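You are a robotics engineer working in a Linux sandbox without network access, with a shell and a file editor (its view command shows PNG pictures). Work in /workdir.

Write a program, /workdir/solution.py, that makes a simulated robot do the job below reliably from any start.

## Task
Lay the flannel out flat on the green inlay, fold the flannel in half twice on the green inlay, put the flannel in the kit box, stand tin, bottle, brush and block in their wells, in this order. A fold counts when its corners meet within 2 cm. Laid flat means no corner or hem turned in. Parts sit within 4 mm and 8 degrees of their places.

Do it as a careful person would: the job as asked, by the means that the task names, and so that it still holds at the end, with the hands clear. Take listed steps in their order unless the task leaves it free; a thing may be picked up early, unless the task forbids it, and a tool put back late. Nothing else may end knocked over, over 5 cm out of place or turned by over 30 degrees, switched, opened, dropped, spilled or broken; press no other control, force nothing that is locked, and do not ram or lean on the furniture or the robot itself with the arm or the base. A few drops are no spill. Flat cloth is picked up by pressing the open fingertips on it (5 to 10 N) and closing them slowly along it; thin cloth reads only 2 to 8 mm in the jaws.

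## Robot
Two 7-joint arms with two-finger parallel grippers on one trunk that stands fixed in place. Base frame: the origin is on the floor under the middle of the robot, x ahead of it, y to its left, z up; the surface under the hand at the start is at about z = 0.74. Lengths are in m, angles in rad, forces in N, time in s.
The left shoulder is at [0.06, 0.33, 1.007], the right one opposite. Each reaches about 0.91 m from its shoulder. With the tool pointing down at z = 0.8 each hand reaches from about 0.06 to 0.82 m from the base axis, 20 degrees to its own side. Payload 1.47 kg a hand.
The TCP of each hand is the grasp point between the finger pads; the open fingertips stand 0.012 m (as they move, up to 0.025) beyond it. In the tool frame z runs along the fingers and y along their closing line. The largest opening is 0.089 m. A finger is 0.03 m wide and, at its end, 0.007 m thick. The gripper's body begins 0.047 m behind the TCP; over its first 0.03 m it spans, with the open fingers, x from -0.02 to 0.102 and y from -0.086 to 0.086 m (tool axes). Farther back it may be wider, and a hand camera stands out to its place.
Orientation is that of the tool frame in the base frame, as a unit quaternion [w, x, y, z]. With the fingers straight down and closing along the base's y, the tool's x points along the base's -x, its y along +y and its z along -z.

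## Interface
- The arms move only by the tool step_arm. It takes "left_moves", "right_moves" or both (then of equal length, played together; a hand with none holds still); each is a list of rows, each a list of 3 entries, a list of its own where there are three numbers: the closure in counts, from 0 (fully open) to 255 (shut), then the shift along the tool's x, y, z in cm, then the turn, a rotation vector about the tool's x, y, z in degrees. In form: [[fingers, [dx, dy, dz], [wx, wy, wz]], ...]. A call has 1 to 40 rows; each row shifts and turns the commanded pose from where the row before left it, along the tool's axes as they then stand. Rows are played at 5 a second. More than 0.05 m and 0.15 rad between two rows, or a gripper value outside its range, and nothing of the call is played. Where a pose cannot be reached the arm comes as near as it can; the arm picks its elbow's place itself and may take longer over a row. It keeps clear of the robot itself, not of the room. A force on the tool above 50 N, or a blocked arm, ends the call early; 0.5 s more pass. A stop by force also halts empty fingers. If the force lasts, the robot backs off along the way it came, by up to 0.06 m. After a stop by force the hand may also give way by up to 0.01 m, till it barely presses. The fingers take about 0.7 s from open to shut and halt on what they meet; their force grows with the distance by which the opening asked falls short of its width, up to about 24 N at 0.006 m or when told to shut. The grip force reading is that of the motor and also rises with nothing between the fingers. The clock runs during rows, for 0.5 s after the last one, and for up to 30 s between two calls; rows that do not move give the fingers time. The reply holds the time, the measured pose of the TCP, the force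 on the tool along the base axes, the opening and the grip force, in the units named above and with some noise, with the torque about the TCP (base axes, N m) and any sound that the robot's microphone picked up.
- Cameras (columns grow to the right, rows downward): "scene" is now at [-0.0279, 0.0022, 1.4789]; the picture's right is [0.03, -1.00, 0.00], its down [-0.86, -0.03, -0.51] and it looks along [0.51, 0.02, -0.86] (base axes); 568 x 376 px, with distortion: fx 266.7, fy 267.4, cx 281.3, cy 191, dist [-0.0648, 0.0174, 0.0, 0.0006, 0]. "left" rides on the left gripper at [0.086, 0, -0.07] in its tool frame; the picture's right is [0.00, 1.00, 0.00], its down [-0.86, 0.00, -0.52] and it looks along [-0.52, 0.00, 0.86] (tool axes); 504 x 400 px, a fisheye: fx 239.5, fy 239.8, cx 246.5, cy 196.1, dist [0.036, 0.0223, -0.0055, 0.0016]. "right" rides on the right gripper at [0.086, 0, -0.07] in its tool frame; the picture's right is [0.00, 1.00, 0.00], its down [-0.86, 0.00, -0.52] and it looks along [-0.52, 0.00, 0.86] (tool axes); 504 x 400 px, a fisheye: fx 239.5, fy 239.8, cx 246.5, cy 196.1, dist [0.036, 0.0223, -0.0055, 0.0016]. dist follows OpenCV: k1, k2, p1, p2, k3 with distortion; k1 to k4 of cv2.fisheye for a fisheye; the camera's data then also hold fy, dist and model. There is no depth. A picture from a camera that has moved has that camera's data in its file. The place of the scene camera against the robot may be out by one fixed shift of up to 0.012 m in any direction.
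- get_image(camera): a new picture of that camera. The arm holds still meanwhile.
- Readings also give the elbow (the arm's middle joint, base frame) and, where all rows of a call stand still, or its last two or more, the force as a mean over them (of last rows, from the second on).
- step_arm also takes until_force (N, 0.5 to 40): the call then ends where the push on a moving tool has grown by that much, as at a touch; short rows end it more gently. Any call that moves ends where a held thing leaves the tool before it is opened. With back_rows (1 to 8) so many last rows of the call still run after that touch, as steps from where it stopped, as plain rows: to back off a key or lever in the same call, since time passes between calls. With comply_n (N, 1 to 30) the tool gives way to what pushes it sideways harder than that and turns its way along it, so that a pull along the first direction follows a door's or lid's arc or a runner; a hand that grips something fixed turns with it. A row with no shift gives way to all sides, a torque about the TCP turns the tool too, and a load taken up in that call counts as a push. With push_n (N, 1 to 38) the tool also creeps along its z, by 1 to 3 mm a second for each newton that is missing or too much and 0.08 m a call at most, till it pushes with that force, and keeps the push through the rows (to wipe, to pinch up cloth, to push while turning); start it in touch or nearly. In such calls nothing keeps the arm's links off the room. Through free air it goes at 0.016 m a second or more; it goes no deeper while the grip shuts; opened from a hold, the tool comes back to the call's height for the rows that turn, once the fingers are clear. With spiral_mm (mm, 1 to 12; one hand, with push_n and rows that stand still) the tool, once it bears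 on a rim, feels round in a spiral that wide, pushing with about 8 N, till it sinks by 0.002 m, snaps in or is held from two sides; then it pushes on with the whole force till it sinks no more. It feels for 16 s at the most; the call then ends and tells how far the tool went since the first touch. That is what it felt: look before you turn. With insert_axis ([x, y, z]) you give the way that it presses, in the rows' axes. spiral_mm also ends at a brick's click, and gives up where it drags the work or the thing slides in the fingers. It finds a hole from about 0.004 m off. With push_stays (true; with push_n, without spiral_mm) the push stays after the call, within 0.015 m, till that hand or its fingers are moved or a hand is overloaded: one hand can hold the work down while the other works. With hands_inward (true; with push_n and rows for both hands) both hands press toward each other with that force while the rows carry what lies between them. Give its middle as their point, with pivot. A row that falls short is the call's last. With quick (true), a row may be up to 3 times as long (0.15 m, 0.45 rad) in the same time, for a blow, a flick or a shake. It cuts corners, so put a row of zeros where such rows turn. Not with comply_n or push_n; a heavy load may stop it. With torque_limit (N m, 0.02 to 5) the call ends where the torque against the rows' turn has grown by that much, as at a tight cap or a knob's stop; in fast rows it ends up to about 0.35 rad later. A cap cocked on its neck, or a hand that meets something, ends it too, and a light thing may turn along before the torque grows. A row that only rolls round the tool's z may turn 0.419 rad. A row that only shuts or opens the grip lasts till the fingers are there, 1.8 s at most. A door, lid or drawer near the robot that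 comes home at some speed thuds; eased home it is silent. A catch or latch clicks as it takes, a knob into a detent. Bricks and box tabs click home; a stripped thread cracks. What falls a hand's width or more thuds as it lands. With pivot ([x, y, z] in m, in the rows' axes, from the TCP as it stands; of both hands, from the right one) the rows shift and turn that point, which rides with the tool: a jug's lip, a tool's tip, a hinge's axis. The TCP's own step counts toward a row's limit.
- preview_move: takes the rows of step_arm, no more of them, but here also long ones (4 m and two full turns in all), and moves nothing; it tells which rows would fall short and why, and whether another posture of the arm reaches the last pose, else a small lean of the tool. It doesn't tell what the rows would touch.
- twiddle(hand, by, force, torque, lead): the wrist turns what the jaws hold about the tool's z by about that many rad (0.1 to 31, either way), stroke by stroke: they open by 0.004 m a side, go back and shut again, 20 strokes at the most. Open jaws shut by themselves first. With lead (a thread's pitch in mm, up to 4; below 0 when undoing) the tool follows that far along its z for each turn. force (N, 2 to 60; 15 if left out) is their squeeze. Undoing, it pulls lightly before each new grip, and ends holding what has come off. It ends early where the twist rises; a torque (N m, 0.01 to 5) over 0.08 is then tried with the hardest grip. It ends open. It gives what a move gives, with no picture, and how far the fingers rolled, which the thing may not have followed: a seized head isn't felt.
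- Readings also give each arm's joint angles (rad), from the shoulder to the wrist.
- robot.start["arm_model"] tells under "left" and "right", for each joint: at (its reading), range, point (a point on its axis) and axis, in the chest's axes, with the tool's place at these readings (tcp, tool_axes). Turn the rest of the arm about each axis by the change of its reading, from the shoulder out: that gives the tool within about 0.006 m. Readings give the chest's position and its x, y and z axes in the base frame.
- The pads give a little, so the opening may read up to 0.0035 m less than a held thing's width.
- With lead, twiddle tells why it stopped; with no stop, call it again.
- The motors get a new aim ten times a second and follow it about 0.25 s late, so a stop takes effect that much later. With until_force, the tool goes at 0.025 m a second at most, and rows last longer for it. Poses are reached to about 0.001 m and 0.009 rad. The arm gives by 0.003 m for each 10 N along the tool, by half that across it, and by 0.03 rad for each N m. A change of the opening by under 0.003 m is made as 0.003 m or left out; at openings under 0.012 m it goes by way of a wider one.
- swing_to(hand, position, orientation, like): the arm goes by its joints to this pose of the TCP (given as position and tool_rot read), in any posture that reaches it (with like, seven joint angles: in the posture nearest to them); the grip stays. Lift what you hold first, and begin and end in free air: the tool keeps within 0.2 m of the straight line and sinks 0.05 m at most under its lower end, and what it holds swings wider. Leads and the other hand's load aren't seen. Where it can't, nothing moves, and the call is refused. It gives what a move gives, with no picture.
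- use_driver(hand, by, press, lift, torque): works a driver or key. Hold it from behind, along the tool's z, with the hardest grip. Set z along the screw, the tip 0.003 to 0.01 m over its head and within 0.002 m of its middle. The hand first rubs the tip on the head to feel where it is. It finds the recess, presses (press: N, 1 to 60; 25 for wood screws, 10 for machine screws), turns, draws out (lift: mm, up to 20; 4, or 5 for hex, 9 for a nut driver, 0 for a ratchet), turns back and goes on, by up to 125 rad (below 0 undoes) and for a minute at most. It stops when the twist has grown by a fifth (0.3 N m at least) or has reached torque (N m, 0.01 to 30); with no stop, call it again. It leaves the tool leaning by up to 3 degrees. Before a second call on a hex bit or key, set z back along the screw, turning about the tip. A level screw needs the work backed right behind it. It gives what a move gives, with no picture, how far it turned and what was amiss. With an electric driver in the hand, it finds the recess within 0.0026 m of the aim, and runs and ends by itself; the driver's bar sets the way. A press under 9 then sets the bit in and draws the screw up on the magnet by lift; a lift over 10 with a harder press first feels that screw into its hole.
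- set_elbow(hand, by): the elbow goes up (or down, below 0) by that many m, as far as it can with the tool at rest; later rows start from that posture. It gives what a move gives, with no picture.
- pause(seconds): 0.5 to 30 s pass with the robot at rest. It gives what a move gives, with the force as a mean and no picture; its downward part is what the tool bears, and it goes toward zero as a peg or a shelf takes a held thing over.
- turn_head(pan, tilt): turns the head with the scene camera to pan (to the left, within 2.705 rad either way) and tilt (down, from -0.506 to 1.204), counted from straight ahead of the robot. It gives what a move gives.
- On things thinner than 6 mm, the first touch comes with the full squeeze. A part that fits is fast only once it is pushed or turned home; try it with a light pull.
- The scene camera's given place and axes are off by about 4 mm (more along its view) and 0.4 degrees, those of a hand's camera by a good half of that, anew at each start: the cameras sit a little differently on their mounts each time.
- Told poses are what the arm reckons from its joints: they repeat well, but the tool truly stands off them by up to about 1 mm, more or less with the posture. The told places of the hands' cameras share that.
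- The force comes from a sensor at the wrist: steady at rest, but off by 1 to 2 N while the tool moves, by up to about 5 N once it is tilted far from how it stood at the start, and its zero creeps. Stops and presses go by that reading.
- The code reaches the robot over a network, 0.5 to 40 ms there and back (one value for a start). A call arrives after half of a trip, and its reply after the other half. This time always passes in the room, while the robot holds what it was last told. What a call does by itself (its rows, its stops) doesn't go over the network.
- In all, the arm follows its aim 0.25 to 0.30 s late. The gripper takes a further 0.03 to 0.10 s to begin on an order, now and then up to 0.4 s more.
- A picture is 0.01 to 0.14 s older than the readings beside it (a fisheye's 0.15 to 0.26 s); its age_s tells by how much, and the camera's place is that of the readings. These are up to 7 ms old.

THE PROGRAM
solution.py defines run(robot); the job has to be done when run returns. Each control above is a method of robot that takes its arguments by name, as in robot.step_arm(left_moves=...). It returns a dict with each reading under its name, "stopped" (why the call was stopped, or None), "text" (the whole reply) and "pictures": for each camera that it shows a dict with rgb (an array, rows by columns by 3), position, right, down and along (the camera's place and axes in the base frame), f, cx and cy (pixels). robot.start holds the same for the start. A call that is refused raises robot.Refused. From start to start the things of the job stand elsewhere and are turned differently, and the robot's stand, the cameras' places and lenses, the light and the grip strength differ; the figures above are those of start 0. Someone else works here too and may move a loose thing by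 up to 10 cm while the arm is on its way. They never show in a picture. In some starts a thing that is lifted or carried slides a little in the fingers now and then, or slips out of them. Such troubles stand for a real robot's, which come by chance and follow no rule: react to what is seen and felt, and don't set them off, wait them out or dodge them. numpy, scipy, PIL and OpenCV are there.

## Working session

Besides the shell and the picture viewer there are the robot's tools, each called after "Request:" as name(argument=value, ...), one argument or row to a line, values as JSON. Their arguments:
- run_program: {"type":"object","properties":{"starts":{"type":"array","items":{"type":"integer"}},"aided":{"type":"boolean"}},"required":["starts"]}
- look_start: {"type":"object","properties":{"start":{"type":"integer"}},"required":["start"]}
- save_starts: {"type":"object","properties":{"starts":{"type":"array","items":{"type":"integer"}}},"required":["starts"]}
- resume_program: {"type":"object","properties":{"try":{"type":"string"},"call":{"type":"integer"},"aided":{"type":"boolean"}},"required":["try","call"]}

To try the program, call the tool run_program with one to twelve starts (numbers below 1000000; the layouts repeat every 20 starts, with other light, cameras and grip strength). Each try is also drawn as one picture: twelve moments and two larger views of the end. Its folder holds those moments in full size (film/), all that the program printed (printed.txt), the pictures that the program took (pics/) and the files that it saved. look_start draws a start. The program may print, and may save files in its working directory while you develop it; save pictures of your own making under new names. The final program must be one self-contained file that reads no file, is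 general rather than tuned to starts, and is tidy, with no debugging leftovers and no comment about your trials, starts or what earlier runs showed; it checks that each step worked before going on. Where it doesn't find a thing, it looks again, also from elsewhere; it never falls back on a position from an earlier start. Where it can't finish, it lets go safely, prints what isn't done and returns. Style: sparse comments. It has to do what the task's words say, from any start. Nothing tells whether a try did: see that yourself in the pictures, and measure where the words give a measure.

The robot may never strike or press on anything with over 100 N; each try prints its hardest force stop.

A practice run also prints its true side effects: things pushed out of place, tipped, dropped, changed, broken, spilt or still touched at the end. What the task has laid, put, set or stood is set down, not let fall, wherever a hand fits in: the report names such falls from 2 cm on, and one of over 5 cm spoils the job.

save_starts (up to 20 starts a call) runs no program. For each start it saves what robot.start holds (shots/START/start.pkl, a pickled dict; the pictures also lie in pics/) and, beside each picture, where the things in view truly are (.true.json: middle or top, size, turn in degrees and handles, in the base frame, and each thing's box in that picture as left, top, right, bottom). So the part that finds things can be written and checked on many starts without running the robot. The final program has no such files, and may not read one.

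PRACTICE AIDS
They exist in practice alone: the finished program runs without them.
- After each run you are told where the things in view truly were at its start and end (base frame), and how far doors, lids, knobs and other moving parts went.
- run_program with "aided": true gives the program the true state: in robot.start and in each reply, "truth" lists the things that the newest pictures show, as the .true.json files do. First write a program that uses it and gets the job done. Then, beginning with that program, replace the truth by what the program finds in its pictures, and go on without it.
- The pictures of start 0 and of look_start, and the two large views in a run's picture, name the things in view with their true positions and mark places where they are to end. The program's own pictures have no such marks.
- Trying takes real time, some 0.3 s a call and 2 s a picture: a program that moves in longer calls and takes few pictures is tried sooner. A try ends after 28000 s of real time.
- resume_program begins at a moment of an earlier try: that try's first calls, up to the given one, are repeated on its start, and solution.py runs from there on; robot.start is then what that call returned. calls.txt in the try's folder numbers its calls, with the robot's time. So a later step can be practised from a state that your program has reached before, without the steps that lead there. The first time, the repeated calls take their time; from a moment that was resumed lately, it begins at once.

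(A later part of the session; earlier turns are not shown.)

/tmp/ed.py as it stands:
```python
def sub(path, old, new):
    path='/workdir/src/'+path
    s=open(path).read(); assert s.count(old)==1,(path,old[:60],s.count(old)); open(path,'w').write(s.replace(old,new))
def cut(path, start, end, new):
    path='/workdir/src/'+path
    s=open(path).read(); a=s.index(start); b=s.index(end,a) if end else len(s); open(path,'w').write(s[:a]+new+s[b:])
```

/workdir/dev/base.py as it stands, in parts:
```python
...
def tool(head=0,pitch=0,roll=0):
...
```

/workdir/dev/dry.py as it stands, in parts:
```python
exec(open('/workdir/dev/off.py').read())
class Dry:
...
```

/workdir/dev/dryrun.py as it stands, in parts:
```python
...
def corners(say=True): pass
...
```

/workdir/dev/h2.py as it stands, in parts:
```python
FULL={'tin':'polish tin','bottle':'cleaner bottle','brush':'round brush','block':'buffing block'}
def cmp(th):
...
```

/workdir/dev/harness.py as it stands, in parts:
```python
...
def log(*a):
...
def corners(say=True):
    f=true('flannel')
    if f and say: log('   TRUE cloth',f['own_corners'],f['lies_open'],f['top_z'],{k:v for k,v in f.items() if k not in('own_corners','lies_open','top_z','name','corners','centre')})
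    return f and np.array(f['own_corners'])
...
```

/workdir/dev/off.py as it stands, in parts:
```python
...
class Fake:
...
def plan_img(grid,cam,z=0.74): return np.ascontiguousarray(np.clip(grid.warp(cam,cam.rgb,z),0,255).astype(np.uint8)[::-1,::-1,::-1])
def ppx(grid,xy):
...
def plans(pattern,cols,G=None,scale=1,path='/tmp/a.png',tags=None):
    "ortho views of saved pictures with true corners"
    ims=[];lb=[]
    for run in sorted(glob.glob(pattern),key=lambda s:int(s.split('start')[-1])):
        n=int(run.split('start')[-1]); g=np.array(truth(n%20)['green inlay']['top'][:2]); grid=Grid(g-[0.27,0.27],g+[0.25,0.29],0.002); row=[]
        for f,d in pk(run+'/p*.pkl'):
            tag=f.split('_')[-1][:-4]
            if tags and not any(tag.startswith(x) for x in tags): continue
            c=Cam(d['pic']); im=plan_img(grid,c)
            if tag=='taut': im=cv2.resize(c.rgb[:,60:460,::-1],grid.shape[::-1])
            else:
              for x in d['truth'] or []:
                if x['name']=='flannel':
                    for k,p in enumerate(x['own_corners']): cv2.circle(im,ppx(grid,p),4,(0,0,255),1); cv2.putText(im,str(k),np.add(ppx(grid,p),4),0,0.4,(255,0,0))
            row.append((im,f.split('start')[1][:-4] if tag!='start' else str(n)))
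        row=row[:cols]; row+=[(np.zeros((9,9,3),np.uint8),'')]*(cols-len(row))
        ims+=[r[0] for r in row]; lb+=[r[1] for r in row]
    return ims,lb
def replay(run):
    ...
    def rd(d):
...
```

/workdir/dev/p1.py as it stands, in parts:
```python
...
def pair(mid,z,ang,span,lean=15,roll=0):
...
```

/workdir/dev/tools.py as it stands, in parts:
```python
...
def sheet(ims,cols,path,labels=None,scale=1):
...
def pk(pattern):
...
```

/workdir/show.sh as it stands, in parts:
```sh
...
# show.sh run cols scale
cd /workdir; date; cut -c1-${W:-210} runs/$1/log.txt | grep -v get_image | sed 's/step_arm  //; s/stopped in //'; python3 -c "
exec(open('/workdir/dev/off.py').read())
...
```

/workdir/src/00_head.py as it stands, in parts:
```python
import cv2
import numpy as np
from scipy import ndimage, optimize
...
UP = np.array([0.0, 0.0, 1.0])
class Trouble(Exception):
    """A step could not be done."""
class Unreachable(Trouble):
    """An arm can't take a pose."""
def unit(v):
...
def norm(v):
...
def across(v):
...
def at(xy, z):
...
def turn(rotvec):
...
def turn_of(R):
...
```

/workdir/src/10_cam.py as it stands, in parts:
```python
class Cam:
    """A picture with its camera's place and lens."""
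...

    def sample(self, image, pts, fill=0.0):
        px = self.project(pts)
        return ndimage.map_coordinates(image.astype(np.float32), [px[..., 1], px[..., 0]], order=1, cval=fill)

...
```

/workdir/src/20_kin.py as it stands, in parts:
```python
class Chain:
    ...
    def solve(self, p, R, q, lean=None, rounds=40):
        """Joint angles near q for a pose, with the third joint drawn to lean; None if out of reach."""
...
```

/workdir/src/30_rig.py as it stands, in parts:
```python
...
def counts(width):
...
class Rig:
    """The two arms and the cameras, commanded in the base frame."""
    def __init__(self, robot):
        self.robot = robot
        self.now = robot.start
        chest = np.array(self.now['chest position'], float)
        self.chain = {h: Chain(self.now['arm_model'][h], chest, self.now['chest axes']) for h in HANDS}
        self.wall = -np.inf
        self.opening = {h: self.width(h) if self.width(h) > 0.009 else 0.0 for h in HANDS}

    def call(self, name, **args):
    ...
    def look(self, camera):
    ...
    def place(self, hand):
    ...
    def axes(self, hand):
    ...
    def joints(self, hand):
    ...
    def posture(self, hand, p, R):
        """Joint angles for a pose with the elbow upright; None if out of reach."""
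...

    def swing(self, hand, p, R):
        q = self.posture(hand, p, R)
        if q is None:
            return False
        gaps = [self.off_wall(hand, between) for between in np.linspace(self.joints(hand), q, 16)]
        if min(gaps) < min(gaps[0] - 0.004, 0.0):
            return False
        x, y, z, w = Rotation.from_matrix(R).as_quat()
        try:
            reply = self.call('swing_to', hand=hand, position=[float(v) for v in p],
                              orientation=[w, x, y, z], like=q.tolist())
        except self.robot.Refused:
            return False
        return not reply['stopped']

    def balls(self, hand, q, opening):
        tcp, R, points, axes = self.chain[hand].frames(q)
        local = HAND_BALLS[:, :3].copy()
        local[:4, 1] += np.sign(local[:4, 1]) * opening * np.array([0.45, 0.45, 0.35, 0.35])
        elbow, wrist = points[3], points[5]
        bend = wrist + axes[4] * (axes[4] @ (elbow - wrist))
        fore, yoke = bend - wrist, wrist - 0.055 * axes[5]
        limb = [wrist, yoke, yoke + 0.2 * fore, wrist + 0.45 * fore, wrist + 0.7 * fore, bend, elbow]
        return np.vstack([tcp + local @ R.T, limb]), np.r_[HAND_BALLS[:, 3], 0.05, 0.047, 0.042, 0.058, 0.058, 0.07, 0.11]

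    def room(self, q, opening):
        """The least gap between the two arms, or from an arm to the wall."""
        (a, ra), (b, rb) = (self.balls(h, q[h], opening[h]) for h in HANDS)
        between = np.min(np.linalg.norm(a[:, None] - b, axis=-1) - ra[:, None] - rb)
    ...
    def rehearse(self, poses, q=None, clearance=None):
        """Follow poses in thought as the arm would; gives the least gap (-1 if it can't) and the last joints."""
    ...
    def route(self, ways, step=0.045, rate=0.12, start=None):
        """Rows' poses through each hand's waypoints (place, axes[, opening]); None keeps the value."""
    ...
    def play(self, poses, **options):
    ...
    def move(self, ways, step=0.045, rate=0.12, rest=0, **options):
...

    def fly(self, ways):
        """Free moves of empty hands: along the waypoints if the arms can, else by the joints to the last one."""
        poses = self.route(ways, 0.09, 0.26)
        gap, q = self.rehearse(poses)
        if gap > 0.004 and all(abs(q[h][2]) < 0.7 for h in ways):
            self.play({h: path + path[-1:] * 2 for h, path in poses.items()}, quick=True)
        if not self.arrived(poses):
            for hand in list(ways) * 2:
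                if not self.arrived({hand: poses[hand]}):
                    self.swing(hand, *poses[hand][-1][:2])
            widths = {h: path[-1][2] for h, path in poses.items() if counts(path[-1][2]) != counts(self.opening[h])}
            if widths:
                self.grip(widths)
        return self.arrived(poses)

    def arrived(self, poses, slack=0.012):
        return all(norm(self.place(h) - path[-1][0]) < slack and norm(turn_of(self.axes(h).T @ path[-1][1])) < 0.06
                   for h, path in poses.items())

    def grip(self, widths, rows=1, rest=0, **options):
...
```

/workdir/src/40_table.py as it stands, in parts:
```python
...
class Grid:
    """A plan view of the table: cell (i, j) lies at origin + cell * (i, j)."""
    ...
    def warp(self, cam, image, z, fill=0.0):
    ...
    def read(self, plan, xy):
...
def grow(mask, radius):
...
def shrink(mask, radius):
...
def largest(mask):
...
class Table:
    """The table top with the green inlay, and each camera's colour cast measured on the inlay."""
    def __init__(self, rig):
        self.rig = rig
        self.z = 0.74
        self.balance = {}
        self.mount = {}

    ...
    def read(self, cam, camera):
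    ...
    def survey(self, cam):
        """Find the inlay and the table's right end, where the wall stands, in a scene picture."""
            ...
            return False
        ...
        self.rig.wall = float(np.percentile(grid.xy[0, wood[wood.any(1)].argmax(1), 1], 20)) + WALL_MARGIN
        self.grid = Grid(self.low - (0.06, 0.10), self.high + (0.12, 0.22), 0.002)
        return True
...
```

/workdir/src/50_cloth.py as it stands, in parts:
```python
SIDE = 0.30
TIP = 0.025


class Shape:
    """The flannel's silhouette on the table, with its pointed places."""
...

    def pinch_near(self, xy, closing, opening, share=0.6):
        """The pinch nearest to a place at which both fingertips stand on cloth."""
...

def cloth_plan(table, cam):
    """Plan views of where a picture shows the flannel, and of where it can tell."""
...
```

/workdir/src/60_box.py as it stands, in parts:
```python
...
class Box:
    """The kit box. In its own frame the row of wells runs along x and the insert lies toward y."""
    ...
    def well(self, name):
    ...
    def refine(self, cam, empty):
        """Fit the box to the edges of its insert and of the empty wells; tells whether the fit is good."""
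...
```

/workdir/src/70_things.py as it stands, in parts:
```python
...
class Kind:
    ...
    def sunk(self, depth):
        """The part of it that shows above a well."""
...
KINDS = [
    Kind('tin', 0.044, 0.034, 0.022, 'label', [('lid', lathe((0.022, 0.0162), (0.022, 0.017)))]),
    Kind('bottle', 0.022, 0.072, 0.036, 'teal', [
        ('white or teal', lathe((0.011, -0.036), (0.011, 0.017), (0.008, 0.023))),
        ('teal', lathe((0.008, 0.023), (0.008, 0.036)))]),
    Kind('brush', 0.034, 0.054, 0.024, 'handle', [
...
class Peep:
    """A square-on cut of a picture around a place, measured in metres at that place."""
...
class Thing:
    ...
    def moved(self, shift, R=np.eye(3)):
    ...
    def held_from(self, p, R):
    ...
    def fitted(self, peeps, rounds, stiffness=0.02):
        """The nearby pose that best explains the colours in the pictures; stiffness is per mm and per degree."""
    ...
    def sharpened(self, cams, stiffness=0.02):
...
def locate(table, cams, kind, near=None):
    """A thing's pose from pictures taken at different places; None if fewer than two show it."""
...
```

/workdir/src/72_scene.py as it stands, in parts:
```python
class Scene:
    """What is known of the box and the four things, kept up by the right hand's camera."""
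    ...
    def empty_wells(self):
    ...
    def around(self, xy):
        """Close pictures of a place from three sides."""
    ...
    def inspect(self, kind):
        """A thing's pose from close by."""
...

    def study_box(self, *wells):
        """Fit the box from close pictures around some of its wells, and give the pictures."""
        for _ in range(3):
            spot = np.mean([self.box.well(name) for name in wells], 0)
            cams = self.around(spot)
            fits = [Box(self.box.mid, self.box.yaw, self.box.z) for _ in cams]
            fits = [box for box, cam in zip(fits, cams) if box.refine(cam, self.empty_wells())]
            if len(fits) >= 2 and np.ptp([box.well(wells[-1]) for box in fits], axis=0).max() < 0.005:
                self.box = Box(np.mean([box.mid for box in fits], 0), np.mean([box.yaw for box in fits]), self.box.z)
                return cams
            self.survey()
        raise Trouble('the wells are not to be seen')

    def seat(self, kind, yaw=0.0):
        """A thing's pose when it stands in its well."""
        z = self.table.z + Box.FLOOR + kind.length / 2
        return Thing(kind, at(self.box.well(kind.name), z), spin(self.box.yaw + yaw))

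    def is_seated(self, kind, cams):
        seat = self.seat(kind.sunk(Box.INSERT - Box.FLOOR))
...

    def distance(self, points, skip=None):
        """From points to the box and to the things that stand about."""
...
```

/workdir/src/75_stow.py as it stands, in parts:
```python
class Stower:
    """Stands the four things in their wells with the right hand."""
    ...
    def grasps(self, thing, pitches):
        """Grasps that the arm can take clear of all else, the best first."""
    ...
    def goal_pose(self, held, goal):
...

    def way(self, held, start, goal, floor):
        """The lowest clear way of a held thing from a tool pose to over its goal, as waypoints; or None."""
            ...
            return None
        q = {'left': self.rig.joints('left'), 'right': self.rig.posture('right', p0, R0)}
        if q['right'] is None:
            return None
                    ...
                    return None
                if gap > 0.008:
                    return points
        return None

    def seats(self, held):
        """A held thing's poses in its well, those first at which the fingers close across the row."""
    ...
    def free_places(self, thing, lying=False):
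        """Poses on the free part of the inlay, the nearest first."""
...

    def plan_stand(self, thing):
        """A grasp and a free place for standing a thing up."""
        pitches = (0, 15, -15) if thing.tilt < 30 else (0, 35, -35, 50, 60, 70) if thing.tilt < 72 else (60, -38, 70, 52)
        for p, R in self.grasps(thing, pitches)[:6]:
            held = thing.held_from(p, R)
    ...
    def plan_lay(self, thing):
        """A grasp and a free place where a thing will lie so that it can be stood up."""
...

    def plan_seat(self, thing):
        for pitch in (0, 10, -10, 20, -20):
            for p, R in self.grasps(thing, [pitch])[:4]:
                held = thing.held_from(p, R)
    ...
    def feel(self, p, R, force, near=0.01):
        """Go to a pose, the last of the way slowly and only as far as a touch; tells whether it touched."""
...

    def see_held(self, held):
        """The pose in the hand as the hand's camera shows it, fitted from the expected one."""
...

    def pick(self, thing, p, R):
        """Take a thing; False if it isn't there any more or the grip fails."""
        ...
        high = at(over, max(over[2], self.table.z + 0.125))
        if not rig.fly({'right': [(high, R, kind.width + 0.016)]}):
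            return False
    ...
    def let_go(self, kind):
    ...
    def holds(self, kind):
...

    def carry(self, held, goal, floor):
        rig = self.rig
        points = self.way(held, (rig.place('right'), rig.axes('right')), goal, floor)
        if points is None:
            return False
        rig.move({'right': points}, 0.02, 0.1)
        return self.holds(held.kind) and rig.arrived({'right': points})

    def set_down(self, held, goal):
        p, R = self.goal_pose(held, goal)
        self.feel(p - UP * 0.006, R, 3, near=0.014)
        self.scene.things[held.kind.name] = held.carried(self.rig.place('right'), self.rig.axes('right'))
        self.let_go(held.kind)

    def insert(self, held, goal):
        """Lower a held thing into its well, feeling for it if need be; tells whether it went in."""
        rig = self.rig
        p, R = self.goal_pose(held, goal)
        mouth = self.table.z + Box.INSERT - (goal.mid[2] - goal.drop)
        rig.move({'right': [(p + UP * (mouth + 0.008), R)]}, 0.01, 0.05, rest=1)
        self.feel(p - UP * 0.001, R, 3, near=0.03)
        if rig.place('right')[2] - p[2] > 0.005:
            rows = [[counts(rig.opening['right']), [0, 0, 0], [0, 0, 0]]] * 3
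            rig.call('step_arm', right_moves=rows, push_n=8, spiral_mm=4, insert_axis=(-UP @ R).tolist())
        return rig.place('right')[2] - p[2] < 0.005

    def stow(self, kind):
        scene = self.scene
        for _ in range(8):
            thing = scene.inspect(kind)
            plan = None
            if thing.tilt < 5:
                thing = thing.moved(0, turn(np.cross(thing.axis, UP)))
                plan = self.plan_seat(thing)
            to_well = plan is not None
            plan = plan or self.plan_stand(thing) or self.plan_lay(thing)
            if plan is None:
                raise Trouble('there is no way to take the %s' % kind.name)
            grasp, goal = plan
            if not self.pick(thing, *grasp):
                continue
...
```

```bash
cd /workdir && python3 - <<'E'
exec(open('/tmp/ed.py').read())
cut('30_rig.py',"    def swing(self","    def balls(",'''    def swing(self, hand, p, R):
        """Go to a pose by the joints, higher up if the hand would dip toward the table on the way."""
        p0, R0 = self.place(hand), self.axes(hand)
        for lift in (0.0, 0.05, 0.1):
            q0 = self.chain[hand].solve(p0 + lift * UP, R0, self.joints(hand))
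            q1 = self.posture(hand, p + lift * UP, R)
            if q0 is None or q1 is None:
                return
            path = [self.balls(hand, q, 0.0887) for q in np.linspace(q0, q1, 16)]
            sides, lows = np.array([np.min(points[:, 1:] - radii[:, None], 0) for points, radii in path]).T
            if sides.min() < min(sides[0] - 0.004, self.wall):
                return
            if lows.min() > min(lows[0] - lift, lows[-1] - lift, self.ceiling) - 0.005:
                break
        if lift and self.move({hand: [(p0 + lift * UP, None)]}):
            return
        x, y, z, w = Rotation.from_matrix(R).as_quat()
        try:
            reply = self.call('swing_to', hand=hand, position=(p + lift * UP).tolist(),
                              orientation=[w, x, y, z], like=q1.tolist())
        except self.robot.Refused:
            return
        if reply['stopped']:
            raise Unreachable('the %s arm is blocked' % hand)
        if lift:
            self.move({hand: [(p, R)]}, rest=1)

''')
sub('30_rig.py',"        self.wall = -np.inf\n","        self.wall, self.ceiling = -np.inf, np.inf\n")
cut('30_rig.py',"    def fly(self","    def arrived(",'''    def fly(self, ways, drift=0.7):
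        """Free moves of empty hands: along the waypoints if the arms can, else by the joints to the last one."""
        poses = self.route(ways, 0.09, 0.26)
        gap, q = self.rehearse(poses)
        if gap > 0.004 and all(abs(q[h][2]) < drift for h in ways):
            if self.play({h: path + path[-1:] * 2 for h, path in poses.items()}, quick=True):
                return False
        if not self.arrived(poses):
            try:
                for hand in list(ways) * len(ways):
                    if not self.arrived({hand: poses[hand]}):
                        self.swing(hand, *poses[hand][-1][:2])
            except Unreachable:
                return False
            widths = {h: path[-1][2] for h, path in poses.items() if counts(path[-1][2]) != counts(self.opening[h])}
            if widths and self.arrived(poses):
                self.grip(widths)
        return self.arrived(poses)

''')
sub('40_table.py',"        self.z = 0.74\n","        self.z = 0.74\n        rig.ceiling = self.z + 0.1\n")
sub('10_cam.py',"    def sample(self","""    def riding(self, p, R):
        \"\"\"The same picture with the camera's place told in the frame of a tool.\"\"\"
        cam = copy.copy(self)
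        cam.pos, cam.rot = (self.pos - p) @ R, R.T @ self.rot
        return cam

    def sample(self""")
sub('00_head.py',"import cv2\n","import copy\n\nimport cv2\n")
cut('72_scene.py',"    def study_box","    def seat(",'''    def study_box(self, *wells):
        """Fit the box from close pictures around some of its wells, and give the pictures."""
        for _ in range(3):
            spot = np.mean([self.box.well(name) for name in wells], 0)
            cams = self.around(spot)
            fits = [Box(self.box.mid, self.box.yaw, self.box.z) for _ in cams]
            fits = [box for box, cam in zip(fits, cams) if box.refine(cam, self.empty_wells())]
            if len(fits) >= 2 and np.ptp([box.well(wells[-1]) for box in fits], axis=0).max() < 0.005:
                self.box = Box(np.mean([box.mid for box in fits], 0), np.mean([box.yaw for box in fits]), self.box.z)
                return cams
            if fits and not self.empty_wells():
                return cams
            self.survey()
        raise Trouble('the wells are not to be seen')

''')
cut('72_scene.py',"    def is_seated","    def distance(",'''    def in_well(self, thing):
        off = thing.mid - self.seat(thing.kind).mid
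        return thing.match > 0.45 and norm(off[:2]) < 0.008 and abs(off[2]) < 0.007 and thing.tilt < 9

    def is_seated(self, kind, cams):
        seat = self.seat(kind.sunk(Box.INSERT - Box.FLOOR))
        return self.in_well(seat.fitted([Peep(cam, seat.kind, seat.mid, 0.002) for cam in cams], 10, 0.1))

''')
sub('75_stow.py',"    def way(self, held, start, goal, floor):","    def way(self, held, start, goal, floor, joints=None):")
sub('75_stow.py',"'right': self.rig.posture('right', p0, R0)}\n","'right': self.rig.posture('right', p0, R0) if joints is None else joints}\n")
sub('75_stow.py',"""                if gap > 0.008:
                    return points
""","""                if gap > 0.008:
                    down_and_up = [(p1, R1, kind.width), (at(p1, self.table.z + 0.13), R1, kind.width)]
                    if self.rig.rehearse({'right': down_and_up}, end)[0] > 0.006:
                        return points
""")
cut('75_stow.py',"    def see_held","    def pick(",'''    def in_hand(self, thing):
        """A thing's pose in the hand once the fingers have centred and squared it."""
        held = thing.held_from(self.rig.place('right'), self.rig.axes('right'))
        y = np.array([0.0, 1.0, 0.0])
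        if thing.kind.square:
            face = max(np.vstack([held.axes.T[:2], -held.axes.T[:2]]), key=lambda normal: normal[1])
        else:
            face = unit(y - held.axis * held.axis[1])
        return held.moved(-y * held.mid[1], turn(np.cross(face, y)))

    def see_held(self, held):
        """The pose in the hand as the hand's camera shows it, fitted from the expected one."""
        cam = self.table.look('right').riding(self.rig.place('right'), self.rig.axes('right'))
        between_fingers = [0.15, 5, 0.15, 5, 0.15, 5]
        return held.fitted([Peep(cam, held.kind, held.mid, 0.002)], 8, between_fingers).sharpened([cam], between_fingers)

''')
E
cat > /tmp/w.py <<'E'
exec(open('/workdir/dev/off.py').read())
import re
FULL={'tin':'polish tin','bottle':'cleaner bottle','brush':'round brush','block':'buffing block'}
for n in (2,4,5,9):
    run='/workdir/runs/021_start%d'%n; t,rd=replay(run); sc=Scene(t); st=Stower(sc); rig=t.rig
    F=pk(run+'/p*.pkl'); names=[l.split("'")[1] for l in open(run+'/log.txt') if l.startswith('HELD')]; k=0; insp=[]
    for f,d in F:
        if 'insp' in f: insp=(insp+[d])[-3:]
        if 'held' not in f: continue
        kind=[x for x in KINDS if x.name==names[k]][0]; tr=lambda d:np.array([x for x in d['truth'] if x['name']==FULL[kind.name]][0]['centre'])
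        if k%2==0:
            th=locate(t,[rd(x) for x in insp],kind,tr(insp[0]))
            if th is None: print('no locate'); k+=1; held=None; continue
            e0=(th.mid-tr(insp[0]))*1e3; tl=th.tilt
            if th.tilt<5: th=th.moved(0,turn(np.cross(th.axis,UP)))
            rd(d); held=st.in_hand(th)
        k+=1
        if held is None: continue
        cam=rd(d); t.look=lambda c:cam; s=st.see_held(held); p,R=rig.place('right'),rig.axes('right')
        out='seen %s rot %5.1f m %.2f true %s'%(np.round((s.mid-held.mid)*1e3,1),np.degrees(np.cross(held.axis,s.axis))[1],s.match,np.round(((tr(d)-p)@R-held.mid)*1e3,1))
        print(n,kind.name,np.round(e0,1),round(tl),out,end=' || ') if k%2 else print(out)
E
python3 /tmp/w.py
```

```text
2 tin [-0.3  1.  -0.2] 1 seen [ 0.4 -0.2 -0.6] rot   0.1 m 0.90 true [ 0.3  0.3 -0.1] || seen [-6.3  0.1 10.2] rot  -0.3 m 0.80 true [ 0.7 -0.2 -0.2]
2 tin [-0.3  1.  -0.2] 1 seen [-0.1  0.  55.2] rot  47.3 m 0.00 true [-64.5  -0.1  -2.8] || seen [-1.   0.  56.1] rot  46.5 m 0.01 true [-64.5   0.3  -2.3]
2 bottle [-0.2  0.4  0.4] 91 seen [-11.3   0.4  12.3] rot  -3.3 m 0.75 true [0.5 0.3 0.3] || seen [-2.  -0.3  4.5] rot   0.4 m 0.75 true [0.7 0.1 0.5]
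2 bottle [-1.1  0.6  1.3] 1 seen [-11.5  -0.2  15.1] rot   4.5 m 0.83 true [ 0.3 -0.   1.2] || seen [-14.6  -0.1  18.9] rot   8.3 m 0.93 true [ 0.7 -0.1  0.9]
2 brush [ 0.3 -0.2  0.4] 1 seen [-2.4 -0.2  2. ] rot   1.2 m 0.86 true [-0.2 -0.1  0.4] || seen [-4.5  0.2  4.2] rot   1.8 m 0.87 true [ 0.5 -0.3  0.8]
2 block [-0.2  0.   0.7] 55 seen [-1.9 -0.2  3.1] rot   1.7 m 1.04 true [-0.1  0.4  0.7] || seen [-2.6  0.3  4.1] rot   0.4 m 1.00 true [0.6 0.1 1.1]
2 block [ 0.1  0.5 -0.5] 0 seen [-0.1 -0.   0.2] rot  -3.7 m 1.01 true [-0.4  0.5 -0.5] || seen [ 1.7  0.1 -2.1] rot  -5.7 m 1.03 true [-1.  -0.1  0. ]
4 tin [-0.7  0.5  0.5] 10 seen [-0.  -0.3 -0.8] rot   0.7 m 0.91 true [-0.4 -0.7  0.4] || seen [-0.6 -0.4  1.3] rot   0.2 m 0.94 true [-0.6 -0.1  2.3]
4 tin [-0.1  0.   0.3] 1 seen [-0.3 -0.3 -0.7] rot  -1.1 m 0.89 true [ 0.  -0.4  0.3] || seen [-0.2 -0.2 -1.3] rot   0.4 m 0.82 true [-0.2  0.3 -0. ]
4 bottle [-0.5  0.9  0.7] 1 seen [-27.7  -0.4  32.6] rot  12.5 m 0.88 true [ 0.5 -0.2  0.7] || seen [-28.6  -0.4  34.6] rot  15.7 m 0.91 true [ 1.  -0.3  0.8]
4 brush [0.7 0.4 1.3] 87 seen [ 1.1 -0.5  9.7] rot  21.2 m 0.75 true [-0.3 -1.   1.4] || seen [-2.3 -0.4  9.9] rot  12.8 m 0.82 true [-0.3 -0.   1.2]
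4 brush [-0.2 -0.2  1.7] 1 seen [-7.7 -0.5  5.2] rot  -8.5 m 0.79 true [-0.4 -0.   1.7] || seen [ 5.7 -0.3 -7.6] rot  -8.8 m 0.84 true [ 0.2 -0.7  5.3]
4 block [0.8 0.7 1. ] 89 seen [-2.8  0.   0.5] rot  -0.3 m 1.00 true [-0.5  0.5 -0.7] || seen [-2.  -0.4 -0.1] rot   0.6 m 1.00 true [-0.5 -0.2 -0.6]
4 block [-0.1  0.  -0.2] 1 seen [-1.2 -0.3  0.7] rot  -3.2 m 1.01 true [ 0.5 -0.7 -0.3] || seen [ 1.  -0.2 -0.8] rot  -2.3 m 1.03 true [ 0.6 -0.4 -0.2]
5 tin [-1.5  0.3  0.7] 1 seen [-9.   0.1  8.7] rot  -4.1 m 0.71 true [ 1.2 -0.1  0.7] || seen [-5.2  0.1 13.2] rot   6.2 m 0.85 true [1.7 0.5 0.9]
5 bottle [-1.7  0.5  1.5] 62 seen [-3.8  0.4  3.9] rot   7.7 m 0.71 true [0.8 0.  2.1] || seen [-3.6  0.4  4.2] rot   5.8 m 0.72 true [-1.4  0.6  2.4]
5 bottle [-0.6 -1.   1.3] 0 seen [-8.4  0.   9.2] rot   3.9 m 0.85 true [ 0.6 -0.3  1.3] || seen [-19.1   0.6  22.9] rot  10.0 m 0.81 true [-0.2 -0.6  1.8]
5 brush [-0.7 -0.9  0.9] 1 seen [-2.9 -0.1  2.2] rot   2.2 m 0.83 true [ 0.7 -0.5  0.9] || seen [-4.2  0.5  3.5] rot   1.1 m 0.87 true [-0.4 -0.3  1.4]
5 block [-1.5 -0.7  2.1] 90 seen [-0.2  0.1 -0.3] rot  -0.2 m 1.00 true [-0.6  1.   1.7] || seen [-1.3 -0.1  1.2] rot   0.5 m 0.92 true [ 0.7 -0.2  1.9]
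5 block [-0.4 -0.4 -0.5] 0 seen [ 0.1  0.  -0.5] rot  -4.1 m 1.01 true [ 0.3 -0.5 -0.5] || seen [ 2.2  0.2 -3.3] rot  -5.0 m 1.02 true [-1.3 -0.7 -0.8]
9 tin [ 0.4  0.  -0. ] 16 seen [-8.8  0.4  9.9] rot  -1.2 m 0.76 true [-0.   0.1 -0. ] || seen [-9.1  0.4 15.8] rot   3.2 m 0.77 true [0.1 0.4 0.4]
9 tin [0.7 0.8 0.2] 0 seen [-0.7  0.3 -0.6] rot  -1.8 m 0.85 true [-0.1  0.1  0.2] || seen [ 1.1  0.3 -1.8] rot   0.8 m 0.78 true [-0.3 -0.1  0.4]
9 bottle [0.7 1.  1.9] 90 seen [-5.7  0.1  7.8] rot  -3.9 m 0.90 true [-0.6 -0.   1.9] || seen [-2.3  0.5  3.7] rot  -1.2 m 0.89 true [-1.1  0.2  1.8]
9 bottle [1.1 1.1 0.5] 91 seen [-2.6  0.6  3.8] rot  -1.3 m 0.86 true [-0.7  0.5  1.4] || seen [-2.4  0.7  4.7] rot   0.5 m 0.82 true [0.  0.3 1.4]
9 bottle [0.3 0.  1.7] 1 seen [-21.1   0.3  25.9] rot  10.5 m 0.89 true [-0.7 -0.   1.7] || seen [-24.4   0.3  29.7] rot  13.4 m 0.90 true [-0.7  0.5  1.6]
9 brush [1.1 0.  1.3] 2 seen [-0.9  0.5  1.2] rot   1.0 m 0.86 true [-1.4  0.3  1.3] || seen [-2.8  0.9  2.3] rot  -1.1 m 0.87 true [-1.  -0.1  1.7]
9 block [ 1.   0.3 -0.2] 1 seen [ 1.2  0.3 -1.6] rot  -3.1 m 1.01 true [-1.   0.  -0.2] || seen [ 2.1  0.3 -2.9] rot  -1.2 m 1.01 true [-0.7  0.4 -0.3]
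```

```bash
cd /workdir && python3 - <<'E'
exec(open('/tmp/ed.py').read())
cut('10_cam.py',"    def riding(self","    def sample(self","")
sub('00_head.py',"import copy\n\nimport cv2\n","import cv2\n")
cut('75_stow.py',"    def see_held","    def pick(","")
sub('75_stow.py',"if not rig.fly({'right': [(high, R, kind.width + 0.016)]}):","if not rig.fly({'right': [(high, R, kind.width + 0.016)]}, drift=0.15):")
cut('75_stow.py',"    def carry(self",None,'''    def carry(self, held, goal, floor):
        rig = self.rig
        points = self.way(held, (rig.place('right'), rig.axes('right')), goal, floor, rig.joints('right'))
        if points is None:
            return False
        rig.move({'right': points}, 0.02, 0.1)
        return self.holds(held.kind) and rig.arrived({'right': points})

    def set_down(self, held):
        """Lower what the hand holds till it bears, and let go."""
        rig = self.rig
        p, R = rig.place('right'), rig.axes('right')
        thing = held.carried(p, R)
        if self.holds(held.kind):
            self.feel(p - UP * (thing.mid[2] - thing.drop - self.table.z + 0.006), R, 3, near=0.03)
        self.scene.things[held.kind.name] = held.carried(rig.place('right'), rig.axes('right'))
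        self.let_go(held.kind)

    def put_aside(self, held):
        """Stand a thing that didn't get to its goal on the inlay, or else set it down where it is."""
        thing = held.carried(self.rig.place('right'), self.rig.axes('right'))
        if self.holds(held.kind) and thing.mid[2] - thing.drop > self.table.z + 0.01:
            goals = sorted(self.free_places(thing), key=lambda goal: norm(turn_of(goal.axes @ thing.axes.T)))
            for goal in goals[:12]:
                if self.carry(held, goal, 0.0) or not self.holds(held.kind):
                    break
        self.set_down(held)

    def insert(self, held, goal):
        """Lower a held thing into its well, feeling for it if need be; tells whether it went in."""
        rig = self.rig
        p, R = self.goal_pose(held, goal)
        mouth = self.table.z + Box.INSERT - (goal.mid[2] - goal.drop)
        rig.move({'right': [(p + UP * (mouth + 0.012), R)]}, 0.01, 0.05, rest=1)
        self.feel(p - UP * 0.001, R, 3, near=0.03)
        if rig.place('right')[2] - p[2] > 0.005 and self.holds(held.kind):
            rows = [[counts(rig.opening['right']), [0, 0, 0], [0, 0, 0]]] * 3
            rig.call('step_arm', right_moves=rows, push_n=8, spiral_mm=4, insert_axis=(-UP @ R).tolist())
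        return rig.place('right')[2] - p[2] < mouth - 0.007

    def stow(self, kind):
        scene = self.scene
        missed = 0
        for _ in range(10):
            thing = scene.inspect(kind)
            if not scene.in_well(thing):
                plan = None
                if thing.tilt < 5:
                    thing = thing.moved(0, turn(np.cross(thing.axis, UP)))
                    plan = self.plan_seat(thing, missed)
                to_well = plan is not None
                plan = plan or self.plan_stand(thing, missed) or self.plan_lay(thing)
                if plan is None and not missed:
                    raise Trouble('there is no way to take the %s' % kind.name)
                if plan is None or not self.pick(thing, *plan[0]):
                    missed = 0 if plan is None else missed + 1
                    continue
                held, goal, missed = self.in_hand(thing), plan[1], 0
                carried = self.carry(held, goal, Box.RIM if to_well else 0.0)
                if carried and not to_well:
                    self.set_down(held)
                    continue
                if not carried or not self.insert(held, goal):
                    self.put_aside(held)
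                    scene.study_box(kind.name)
                    continue
                self.let_go(kind)
            scene.things.pop(kind.name)
            scene.stowed.append(kind.name)
            if scene.is_seated(kind, scene.study_box(kind.name, *scene.empty_wells()[:1])):
                return
            scene.stowed.remove(kind.name)
        raise Trouble('the %s is not in its well' % kind.name)
''')
sub('75_stow.py',"def plan_stand(self, thing):","def plan_stand(self, thing, missed=0):")
sub('75_stow.py',"for p, R in self.grasps(thing, pitches)[:6]:","for p, R in self.grasps(thing, pitches)[missed // 2:][:6]:")
sub('75_stow.py',"def plan_seat(self, thing):","def plan_seat(self, thing, missed=0):")
sub('75_stow.py',"for p, R in self.grasps(thing, [pitch])[:4]:","for p, R in self.grasps(thing, [pitch])[missed // 2:][:4]:")
E
sed -i "/see_held/d" dev/h2.py; cat /tmp/p.py; timeout 560 python3 /tmp/p.py 2>&1 | cut -c1-250
```

```text
exec(open('/workdir/dev/dry.py').read())
import time,sys
FULL={'tin':'polish tin','bottle':'cleaner bottle','brush':'round brush','block':'buffing block'}
def true_thing(kind,x,n):
    R=spin(x['yaw'])
    if x['tilt']>0:
        d={(0,'bottle'):-83,(2,'bottle'):-93,(7,'bottle'):-82,(8,'bottle'):2,(9,'bottle'):1,(11,'bottle'):3,(12,'bottle'):1,(18,'bottle'):-90,(19,'bottle'):0,(5,'bottle'):180,(10,'bottle'):180,(2,'block'):180,(4,'brush'):0,(17,'brush'):13}.get((n,kind.name),x['yaw']+90)
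        R=spin(d)@turn([0,np.radians(x['tilt']),0])
    return Thing(kind,x['centre'],R)
for n in (map(int,sys.argv[1:]) if sys.argv[1:] else range(20)):
    r=Dry(n); rig=Rig(r); t=Table(rig); t.survey(t.read(Cam(r.start['pictures']['scene']),'scene')); t.park(); tr=truth(n); sc=Scene(t); st=Stower(sc)
    c=np.array(tr['kit box']['centre'][:2]); k=np.array(tr['kit box top']['top'][:2]); sc.box=Box(c,bearing(c-k)-90,t.z)
    sc.things={k.name:true_thing(k,tr[FULL[k.name]],n) for k in KINDS}; out=[]
    for kind in KINDS:
        th=sc.things[kind.name]; steps=[]; t0=time.time()
        for i in range(4):
            for nm in ('seat','stand','lay'):
                if nm=='seat' and th.tilt>5: continue
                plan=getattr(st,'plan_'+nm)(th)
                if plan: break
            if not plan: steps.append('NONE'); break
            (p,R),goal=plan; held=th.held_from(p,R); w=st.way(held,(p,R),goal,Box.RIM if nm=='seat' else 0); x=held.carried(*w[-1])
            steps.append('%s(p%d h%d)'%(nm,np.degrees(np.arctan2(held.axis[0],-held.axis[2])),1000*(x.mid[2]-x.drop-t.z)))
            if nm=='seat': break
            th=sc.things[kind.name]=goal
        sc.things.pop(kind.name); sc.stowed.append(kind.name); out.append('%s %s %.0fs'%(kind.name,' '.join(steps),time.time()-t0))
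    print(n,' | '.join(out),flush=True)
0 tin seat(p0 h43) 0s | bottle lay(p90 h43) stand(p70 h43) seat(p0 h56) 1s | brush seat(p0 h43) 0s | block seat(p0 h74) 1s
1 tin seat(p10 h43) 0s | bottle seat(p0 h43) 0s | brush seat(p0 h43) 0s | block seat(p0 h43) 0s
2 tin seat(p0 h43) 0s | bottle lay(p90 h25) stand(p70 h25) seat(p0 h56) 1s | brush seat(p0 h43) 0s | block stand(p-35 h25) seat(p0 h74) 1s
3 tin seat(p0 h43) 0s | bottle seat(p0 h43) 0s | brush seat(p0 h43) 0s | block seat(p0 h43) 0s
4 tin stand(p0 h43) seat(p0 h43) 1s | bottle seat(p0 h43) 0s | brush lay(p90 h25) stand(p59 h25) seat(p0 h43) 1s | block stand(p59 h25) seat(p-10 h43) 0s
5 tin seat(p0 h43) 0s | bottle stand(p-35 h25) seat(p0 h56) 0s | brush seat(p0 h43) 0s | block stand(p70 h43) seat(p0 h74) 1s
6 tin seat(p0 h43) 0s | bottle seat(p0 h43) 0s | brush seat(p10 h43) 0s | block seat(p10 h43) 0s
7 tin seat(p0 h43) 0s | bottle lay(p90 h43) stand(p70 h25) seat(p0 h43) 2s | brush seat(p0 h43) 0s | block stand(p59 h25) seat(p0 h74) 1s
8 tin seat(p0 h43) 0s | bottle lay(p90 h25) stand(p70 h25) seat(p0 h43) 1s | brush seat(p0 h43) 0s | block seat(p0 h95) 1s
9 tin stand(p0 h43) seat(p0 h43) 1s | bottle lay(p90 h74) stand(p70 h25) seat(p0 h43) 2s | brush seat(p0 h74) 1s | block seat(p0 h43) 0s
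10 tin stand(p0 h43) seat(p0 h43) 1s | bottle stand(p35 h25) seat(p0 h56) 1s | brush seat(p0 h43) 0s | block stand(p60 h25) seat(p0 h74) 1s
11 tin seat(p0 h43) 0s | bottle lay(p90 h25) stand(p70 h43) seat(p0 h43) 1s | brush seat(p0 h43) 0s | block seat(p10 h43) 0s
12 tin seat(p0 h43) 0s | bottle lay(p90 h25) stand(p70 h43) seat(p0 h43) 1s | brush stand(p0 h25) seat(p0 h43) 1s | block stand(p59 h25) seat(p10 h43) 0s
13 tin seat(p20 h43) 1s | bottle seat(p19 h43) 1s | brush seat(p10 h43) 1s | block lay(p90 h25) stand(p59 h25) seat(p10 h43) 1s
14 tin stand(p0 h43) seat(p0 h43) 1s | bottle seat(p0 h56) 0s | brush stand(p0 h25) seat(p0 h43) 1s | block seat(p0 h95) 1s
15 tin seat(p0 h43) 0s | bottle seat(p0 h43) 0s | brush seat(p0 h43) 0s | block seat(p0 h43) 0s
16 tin seat(p0 h43) 0s | bottle seat(p0 h43) 0s | brush seat(p0 h43) 0s | block lay(p105 h25) stand(p70 h25) seat(p0 h43) 2s
17 tin seat(p0 h43) 0s | bottle seat(p0 h43) 0s | brush lay(p90 h25) stand(p70 h25) seat(p0 h43) 1s | block seat(p0 h43) 0s
18 tin seat(p0 h43) 0s | bottle lay(p90 h56) stand(p70 h43) seat(p0 h56) 2s | brush seat(p0 h43) 0s | block seat(p0 h43) 0s
19 tin seat(p0 h43) 0s | bottle lay(p90 h43) stand(p59 h25) seat(p0 h43) 2s | brush seat(p0 h43) 0s | block lay(p90 h25) stand(p59 h25) seat(p0 h74) 1s
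```

```bash
cd /workdir; cp /tmp/p.py dev/plancheck.py; ls runs | sed 's/_start.*//' | uniq -c | tr '\n' ' '; ls runs/006_start8 | tr '\n' ' '; cat > /tmp/w.py <<'E'
exec(open('/workdir/dev/off.py').read())
ims,lb=plans('/workdir/runs/006_start*',6,tags=['start','cone','laid','again'])
sheet(ims,12,'/tmp/a.png',lb,0.56)
E
python3 /tmp/w.py
```

```text
      1 002       4 003       2 004       6 005      10 006       1 007       1 008       1 009       1 010       1 011       1 012       1 013       1 014       1 015       1 016       1 017       1 018       1 019      10 020       6 021 calls.txt film film.png log.txt p004_start.pkl p006_close.pkl p013_cone.pkl p015_close.pkl p021_taut.pkl p025_laid0.pkl p027_close.pkl p028_close.pkl p037_taut.pkl p041_laid1.pkl p043_close.pkl p044_close.pkl p050_taut.pkl p056_laid2.pkl pics printed.txt solution.py 
```

View /tmp/a.png

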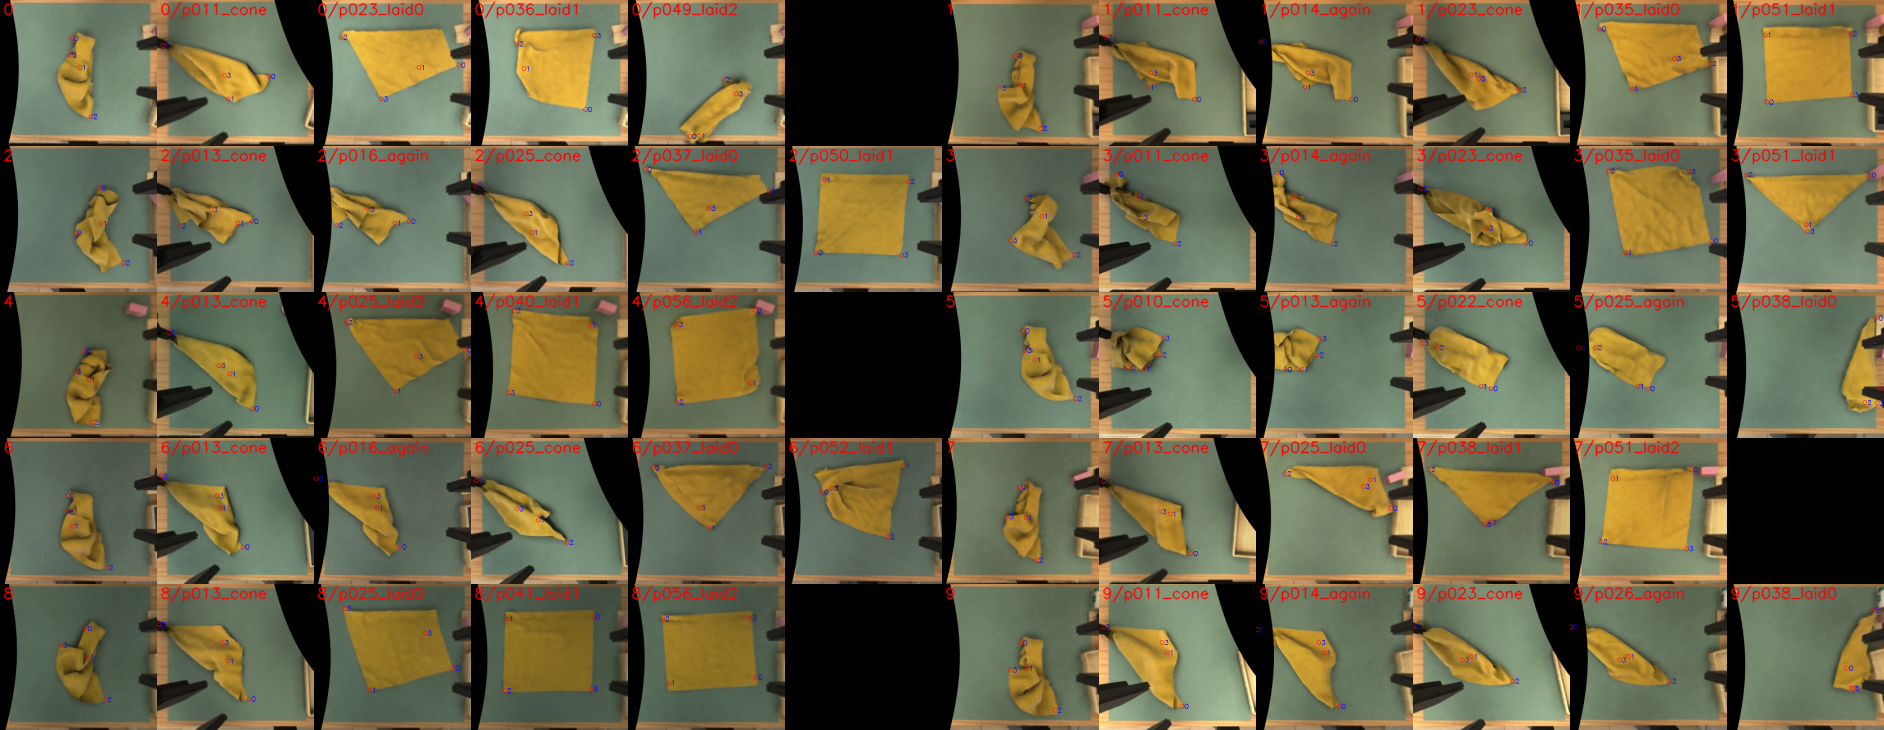

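```bash
cd /workdir && python3 - <<'E'
exec(open('/tmp/ed.py').read())
sub('50_cloth.py',"SIDE = 0.30\nTIP = 0.025\n","SIDE = 0.312\n")
sub('50_cloth.py',"    def pinch_near(",'''    def bulge(self, a, b):
        """How far the outline strays from the straight line between two of its points."""
        i, j = sorted(np.argmin(np.linalg.norm(self.line - end, axis=1)) for end in (a, b))
        off = np.abs((self.line - a) @ across(unit(b - a)))
        return min(off[i:j + 1].max(), np.r_[off[j:], off[:i + 1]].max())

    def pinch_near(''')
cut('50_cloth.py',"def cloth_plan",None,'''class Quad:
    """The four-sided figure that fits a silhouette, with its corners counterclockwise."""

    def __init__(self, shape):
        line = np.roll(shape.line, -np.argmax(np.linalg.norm(shape.line - shape.mid, axis=1)), 0)
        opposite = np.argmax(np.linalg.norm(line - line[0], axis=1))
        off = (line - line[0]) @ across(line[opposite] - line[0])
        ends = [0, np.argmin(off[:opposite]), opposite, opposite + np.argmax(off[opposite:]), len(line)]
        edges = []
        for i, j in zip(ends, ends[1:]):
            part = line[np.linspace(0.9 * i + 0.1 * j, 0.1 * i + 0.9 * j, 60).astype(int) % len(line)]
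            normal = np.linalg.svd(part - part.mean(0))[2][1]
            edges.append(np.r_[normal, normal @ part.mean(0)])
        pairs = np.stack([np.roll(edges, 1, 0), edges], 1)
        self.corners = np.array([np.linalg.lstsq(pair[:, :2], pair[:, 2], rcond=None)[0] for pair in pairs])
        following = np.roll(self.corners, -1, 0)
        self.mid, self.middles = self.corners.mean(0), (self.corners + following) / 2
        self.sides = np.linalg.norm(following - self.corners, axis=1)
        self.diagonals = np.linalg.norm(self.corners[:2] - self.corners[2:], axis=1)
        self.blunt = max(np.linalg.norm(line - corner, axis=1).min() for corner in self.corners)
        self.stray = np.abs(line @ np.array(edges)[:, :2].T - np.array(edges)[:, 2]).min(1).max()

    def facing(self, direction):
        """The number of the side that faces most toward a direction."""
        return int(np.argmax([unit(middle - self.mid) @ direction for middle in self.middles]))


def cloth_plan(table, cam, height=0.003):
    """Plan views of where a picture shows the flannel, and of where it can tell."""
    grid, z = table.grid, table.z + height
    sure = (cam.blue < -0.52) & (cam.red > 0.2) & (cam.red < 0.56) & (cam.value > 25) & ~cam.hidden
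    likely = (cam.red > 0.19) & (cam.blue < -0.2) & (cam.value > 12) & ~cam.hidden
    sure, likely = (grid.warp(cam, image, z) > 0.5 for image in (sure, likely))
    on_inlay = np.all((grid.xy > table.low + 0.006) & (grid.xy < table.high - 0.006), -1)
    sure = largest(grow(shrink(sure, 1), 2)) & sure
    mask = sure | (likely & on_inlay & grow(sure, 5))
    mask = ndimage.binary_fill_holes(shrink(grow(mask, 1.5), 1.5))
    return largest(mask), grid.warp(cam, cam.hidden, z, 1.0) < 0.5
''')
sub('40_table.py',"self.grid = Grid(self.low - (0.06, 0.10), self.high + (0.12, 0.22), 0.002)","self.grid = Grid((self.low[0] - 0.06, self.rig.wall), self.high + (0.12, 0.2), 0.002)")
E
cat > /tmp/w.py <<'E'
exec(open('/workdir/dev/off.py').read())
ims=[];lb=[]
for pat in ['006_start[12478]/p*laid[12].pkl','00[78]_start8/p*flat.pkl','01[78]_start8/p*sq.pkl','01[278]_start8/p*f1.pkl']:
  for f,d in pk('/workdir/runs/'+pat):
    n=int(f.split('start')[1].split('/')[0]); fk=Fake(n); rig=Rig(fk); t=Table(rig); t.survey(t.read(Cam(fk.start['pictures']['scene']),'scene'))
    rig.now=d['last']; cam=t.read(Cam(d['pic']),d['cam']); m,k=cloth_plan(t,cam); s=Shape(t.grid,m); q=Quad(s)
    x=[x for x in d['truth'] if x['name']=='flannel'][0]; C=np.array(x['own_corners'])[:,:2]
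    print(f[14:-4],x['lies_open'],'area %.2f'%(s.area/SIDE**2),np.round(q.sides*1e3),np.round(q.diagonals*1e3),'blunt %.1f stray %.1f'%(q.blunt*1e3,q.stray*1e3),'true',np.round(np.linalg.norm(C-np.roll(C,1,0),axis=1)*1e3),np.round(np.linalg.norm(C[:,None]-q.corners,axis=-1).min(1)*1e3))
    g=Grid(s.mid-0.2,s.mid+0.2,0.0015); im=plan_img(g,cam); cv2.polylines(im,[np.int32([ppx(g,c) for c in q.corners])],True,(0,0,255),1); ims.append(im); lb.append(f[15:-4].replace('_start','/'))
sheet(ims,6,'/tmp/a.png',lb,1)
E
python3 /tmp/w.py
```

```text
006_start1/p051_laid1 0.81 area 0.82 [304. 271. 302. 247.] [397. 400.] blunt 2.7 stray 10.3 true [305. 240. 304. 218.] [ 3. 30. 26.  4.]
006_start1/p064_laid2 0.88 area 0.91 [285. 312. 279. 307.] [423. 415.] blunt 7.4 stray 4.9 true [308. 257. 310. 253.] [23.  7.  6. 20.]
006_start2/p050_laid1 0.87 area 0.90 [299. 285. 311. 278.] [425. 405.] blunt 4.9 stray 7.0 true [304. 261. 301. 262.] [ 3. 24. 22.  3.]
006_start2/p063_laid2 0.89 area 0.92 [283. 313. 285. 308.] [430. 412.] blunt 5.4 stray 4.4 true [307. 259. 307. 258.] [24.  9.  3. 27.]
006_start4/p040_laid1 0.93 area 0.95 [299. 307. 308. 299.] [443. 414.] blunt 23.5 stray 17.4 true [311. 283. 274. 292.] [ 4. 35.  2.  7.]
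006_start4/p056_laid2 0.92 area 0.94 [308. 307. 292. 305.] [444. 412.] blunt 24.0 stray 17.1 true [286. 261. 271. 279.] [11. 45.  8. 29.]
006_start7/p038_laid1 0.46 area 0.47 [293. 288.  67. 373.] [439. 252.] blunt 11.3 stray 11.1 true [285. 264. 290. 279.] [15. 18.  3. 14.]
006_start7/p051_laid2 0.85 area 0.86 [298. 264. 302. 289.] [422. 393.] blunt 4.1 stray 6.4 true [281. 281. 231. 306.] [10. 32.  5.  4.]
006_start8/p041_laid1 0.88 area 0.93 [315. 286. 313. 282.] [432. 413.] blunt 3.8 stray 3.9 true [259. 307. 256. 308.] [22. 23.  7.  5.]
006_start8/p056_laid2 0.83 area 0.87 [267. 317. 264. 315.] [415. 409.] blunt 3.8 stray 4.5 true [214. 312. 228. 311.] [27. 31.  9. 23.]
007_start8/p019_flat 0.79 area 0.83 [250. 309. 263. 318.] [410. 400.] blunt 15.7 stray 11.3 true [188. 313. 195. 271.] [22. 27. 43. 53.]
008_start8/p017_flat 0.96 area 1.00 [320. 305. 312. 310.] [443. 438.] blunt 9.2 stray 6.0 true [306. 313. 300. 305.] [ 3. 11.  6.  3.]
018_start8/p010_sq 0.99 area 0.97 [297. 321. 281. 319.] [436. 427.] blunt 5.1 stray 27.9 true [313. 315. 306. 312.] [ 3.  8. 32. 19.]
012_start8/p012_f1 0.5 area 0.54 [328. 158. 323. 161.] [363. 363.] blunt 5.9 stray 4.2 true [ 11. 314.   7. 311.] [ 3. 13.  7. 12.]
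017_start8/p015_f1 0.5 area 0.51 [345. 158. 278. 173.] [378. 322.] blunt 20.8 stray 14.2 true [  9. 315.   7. 312.] [ 6. 32. 27.  9.]
018_start8/p024_f1 0.51 area 0.51 [342. 159. 276. 175.] [378. 319.] blunt 20.3 stray 14.1 true [  4. 314.   4. 313.] [ 5. 30. 28.  5.]
```

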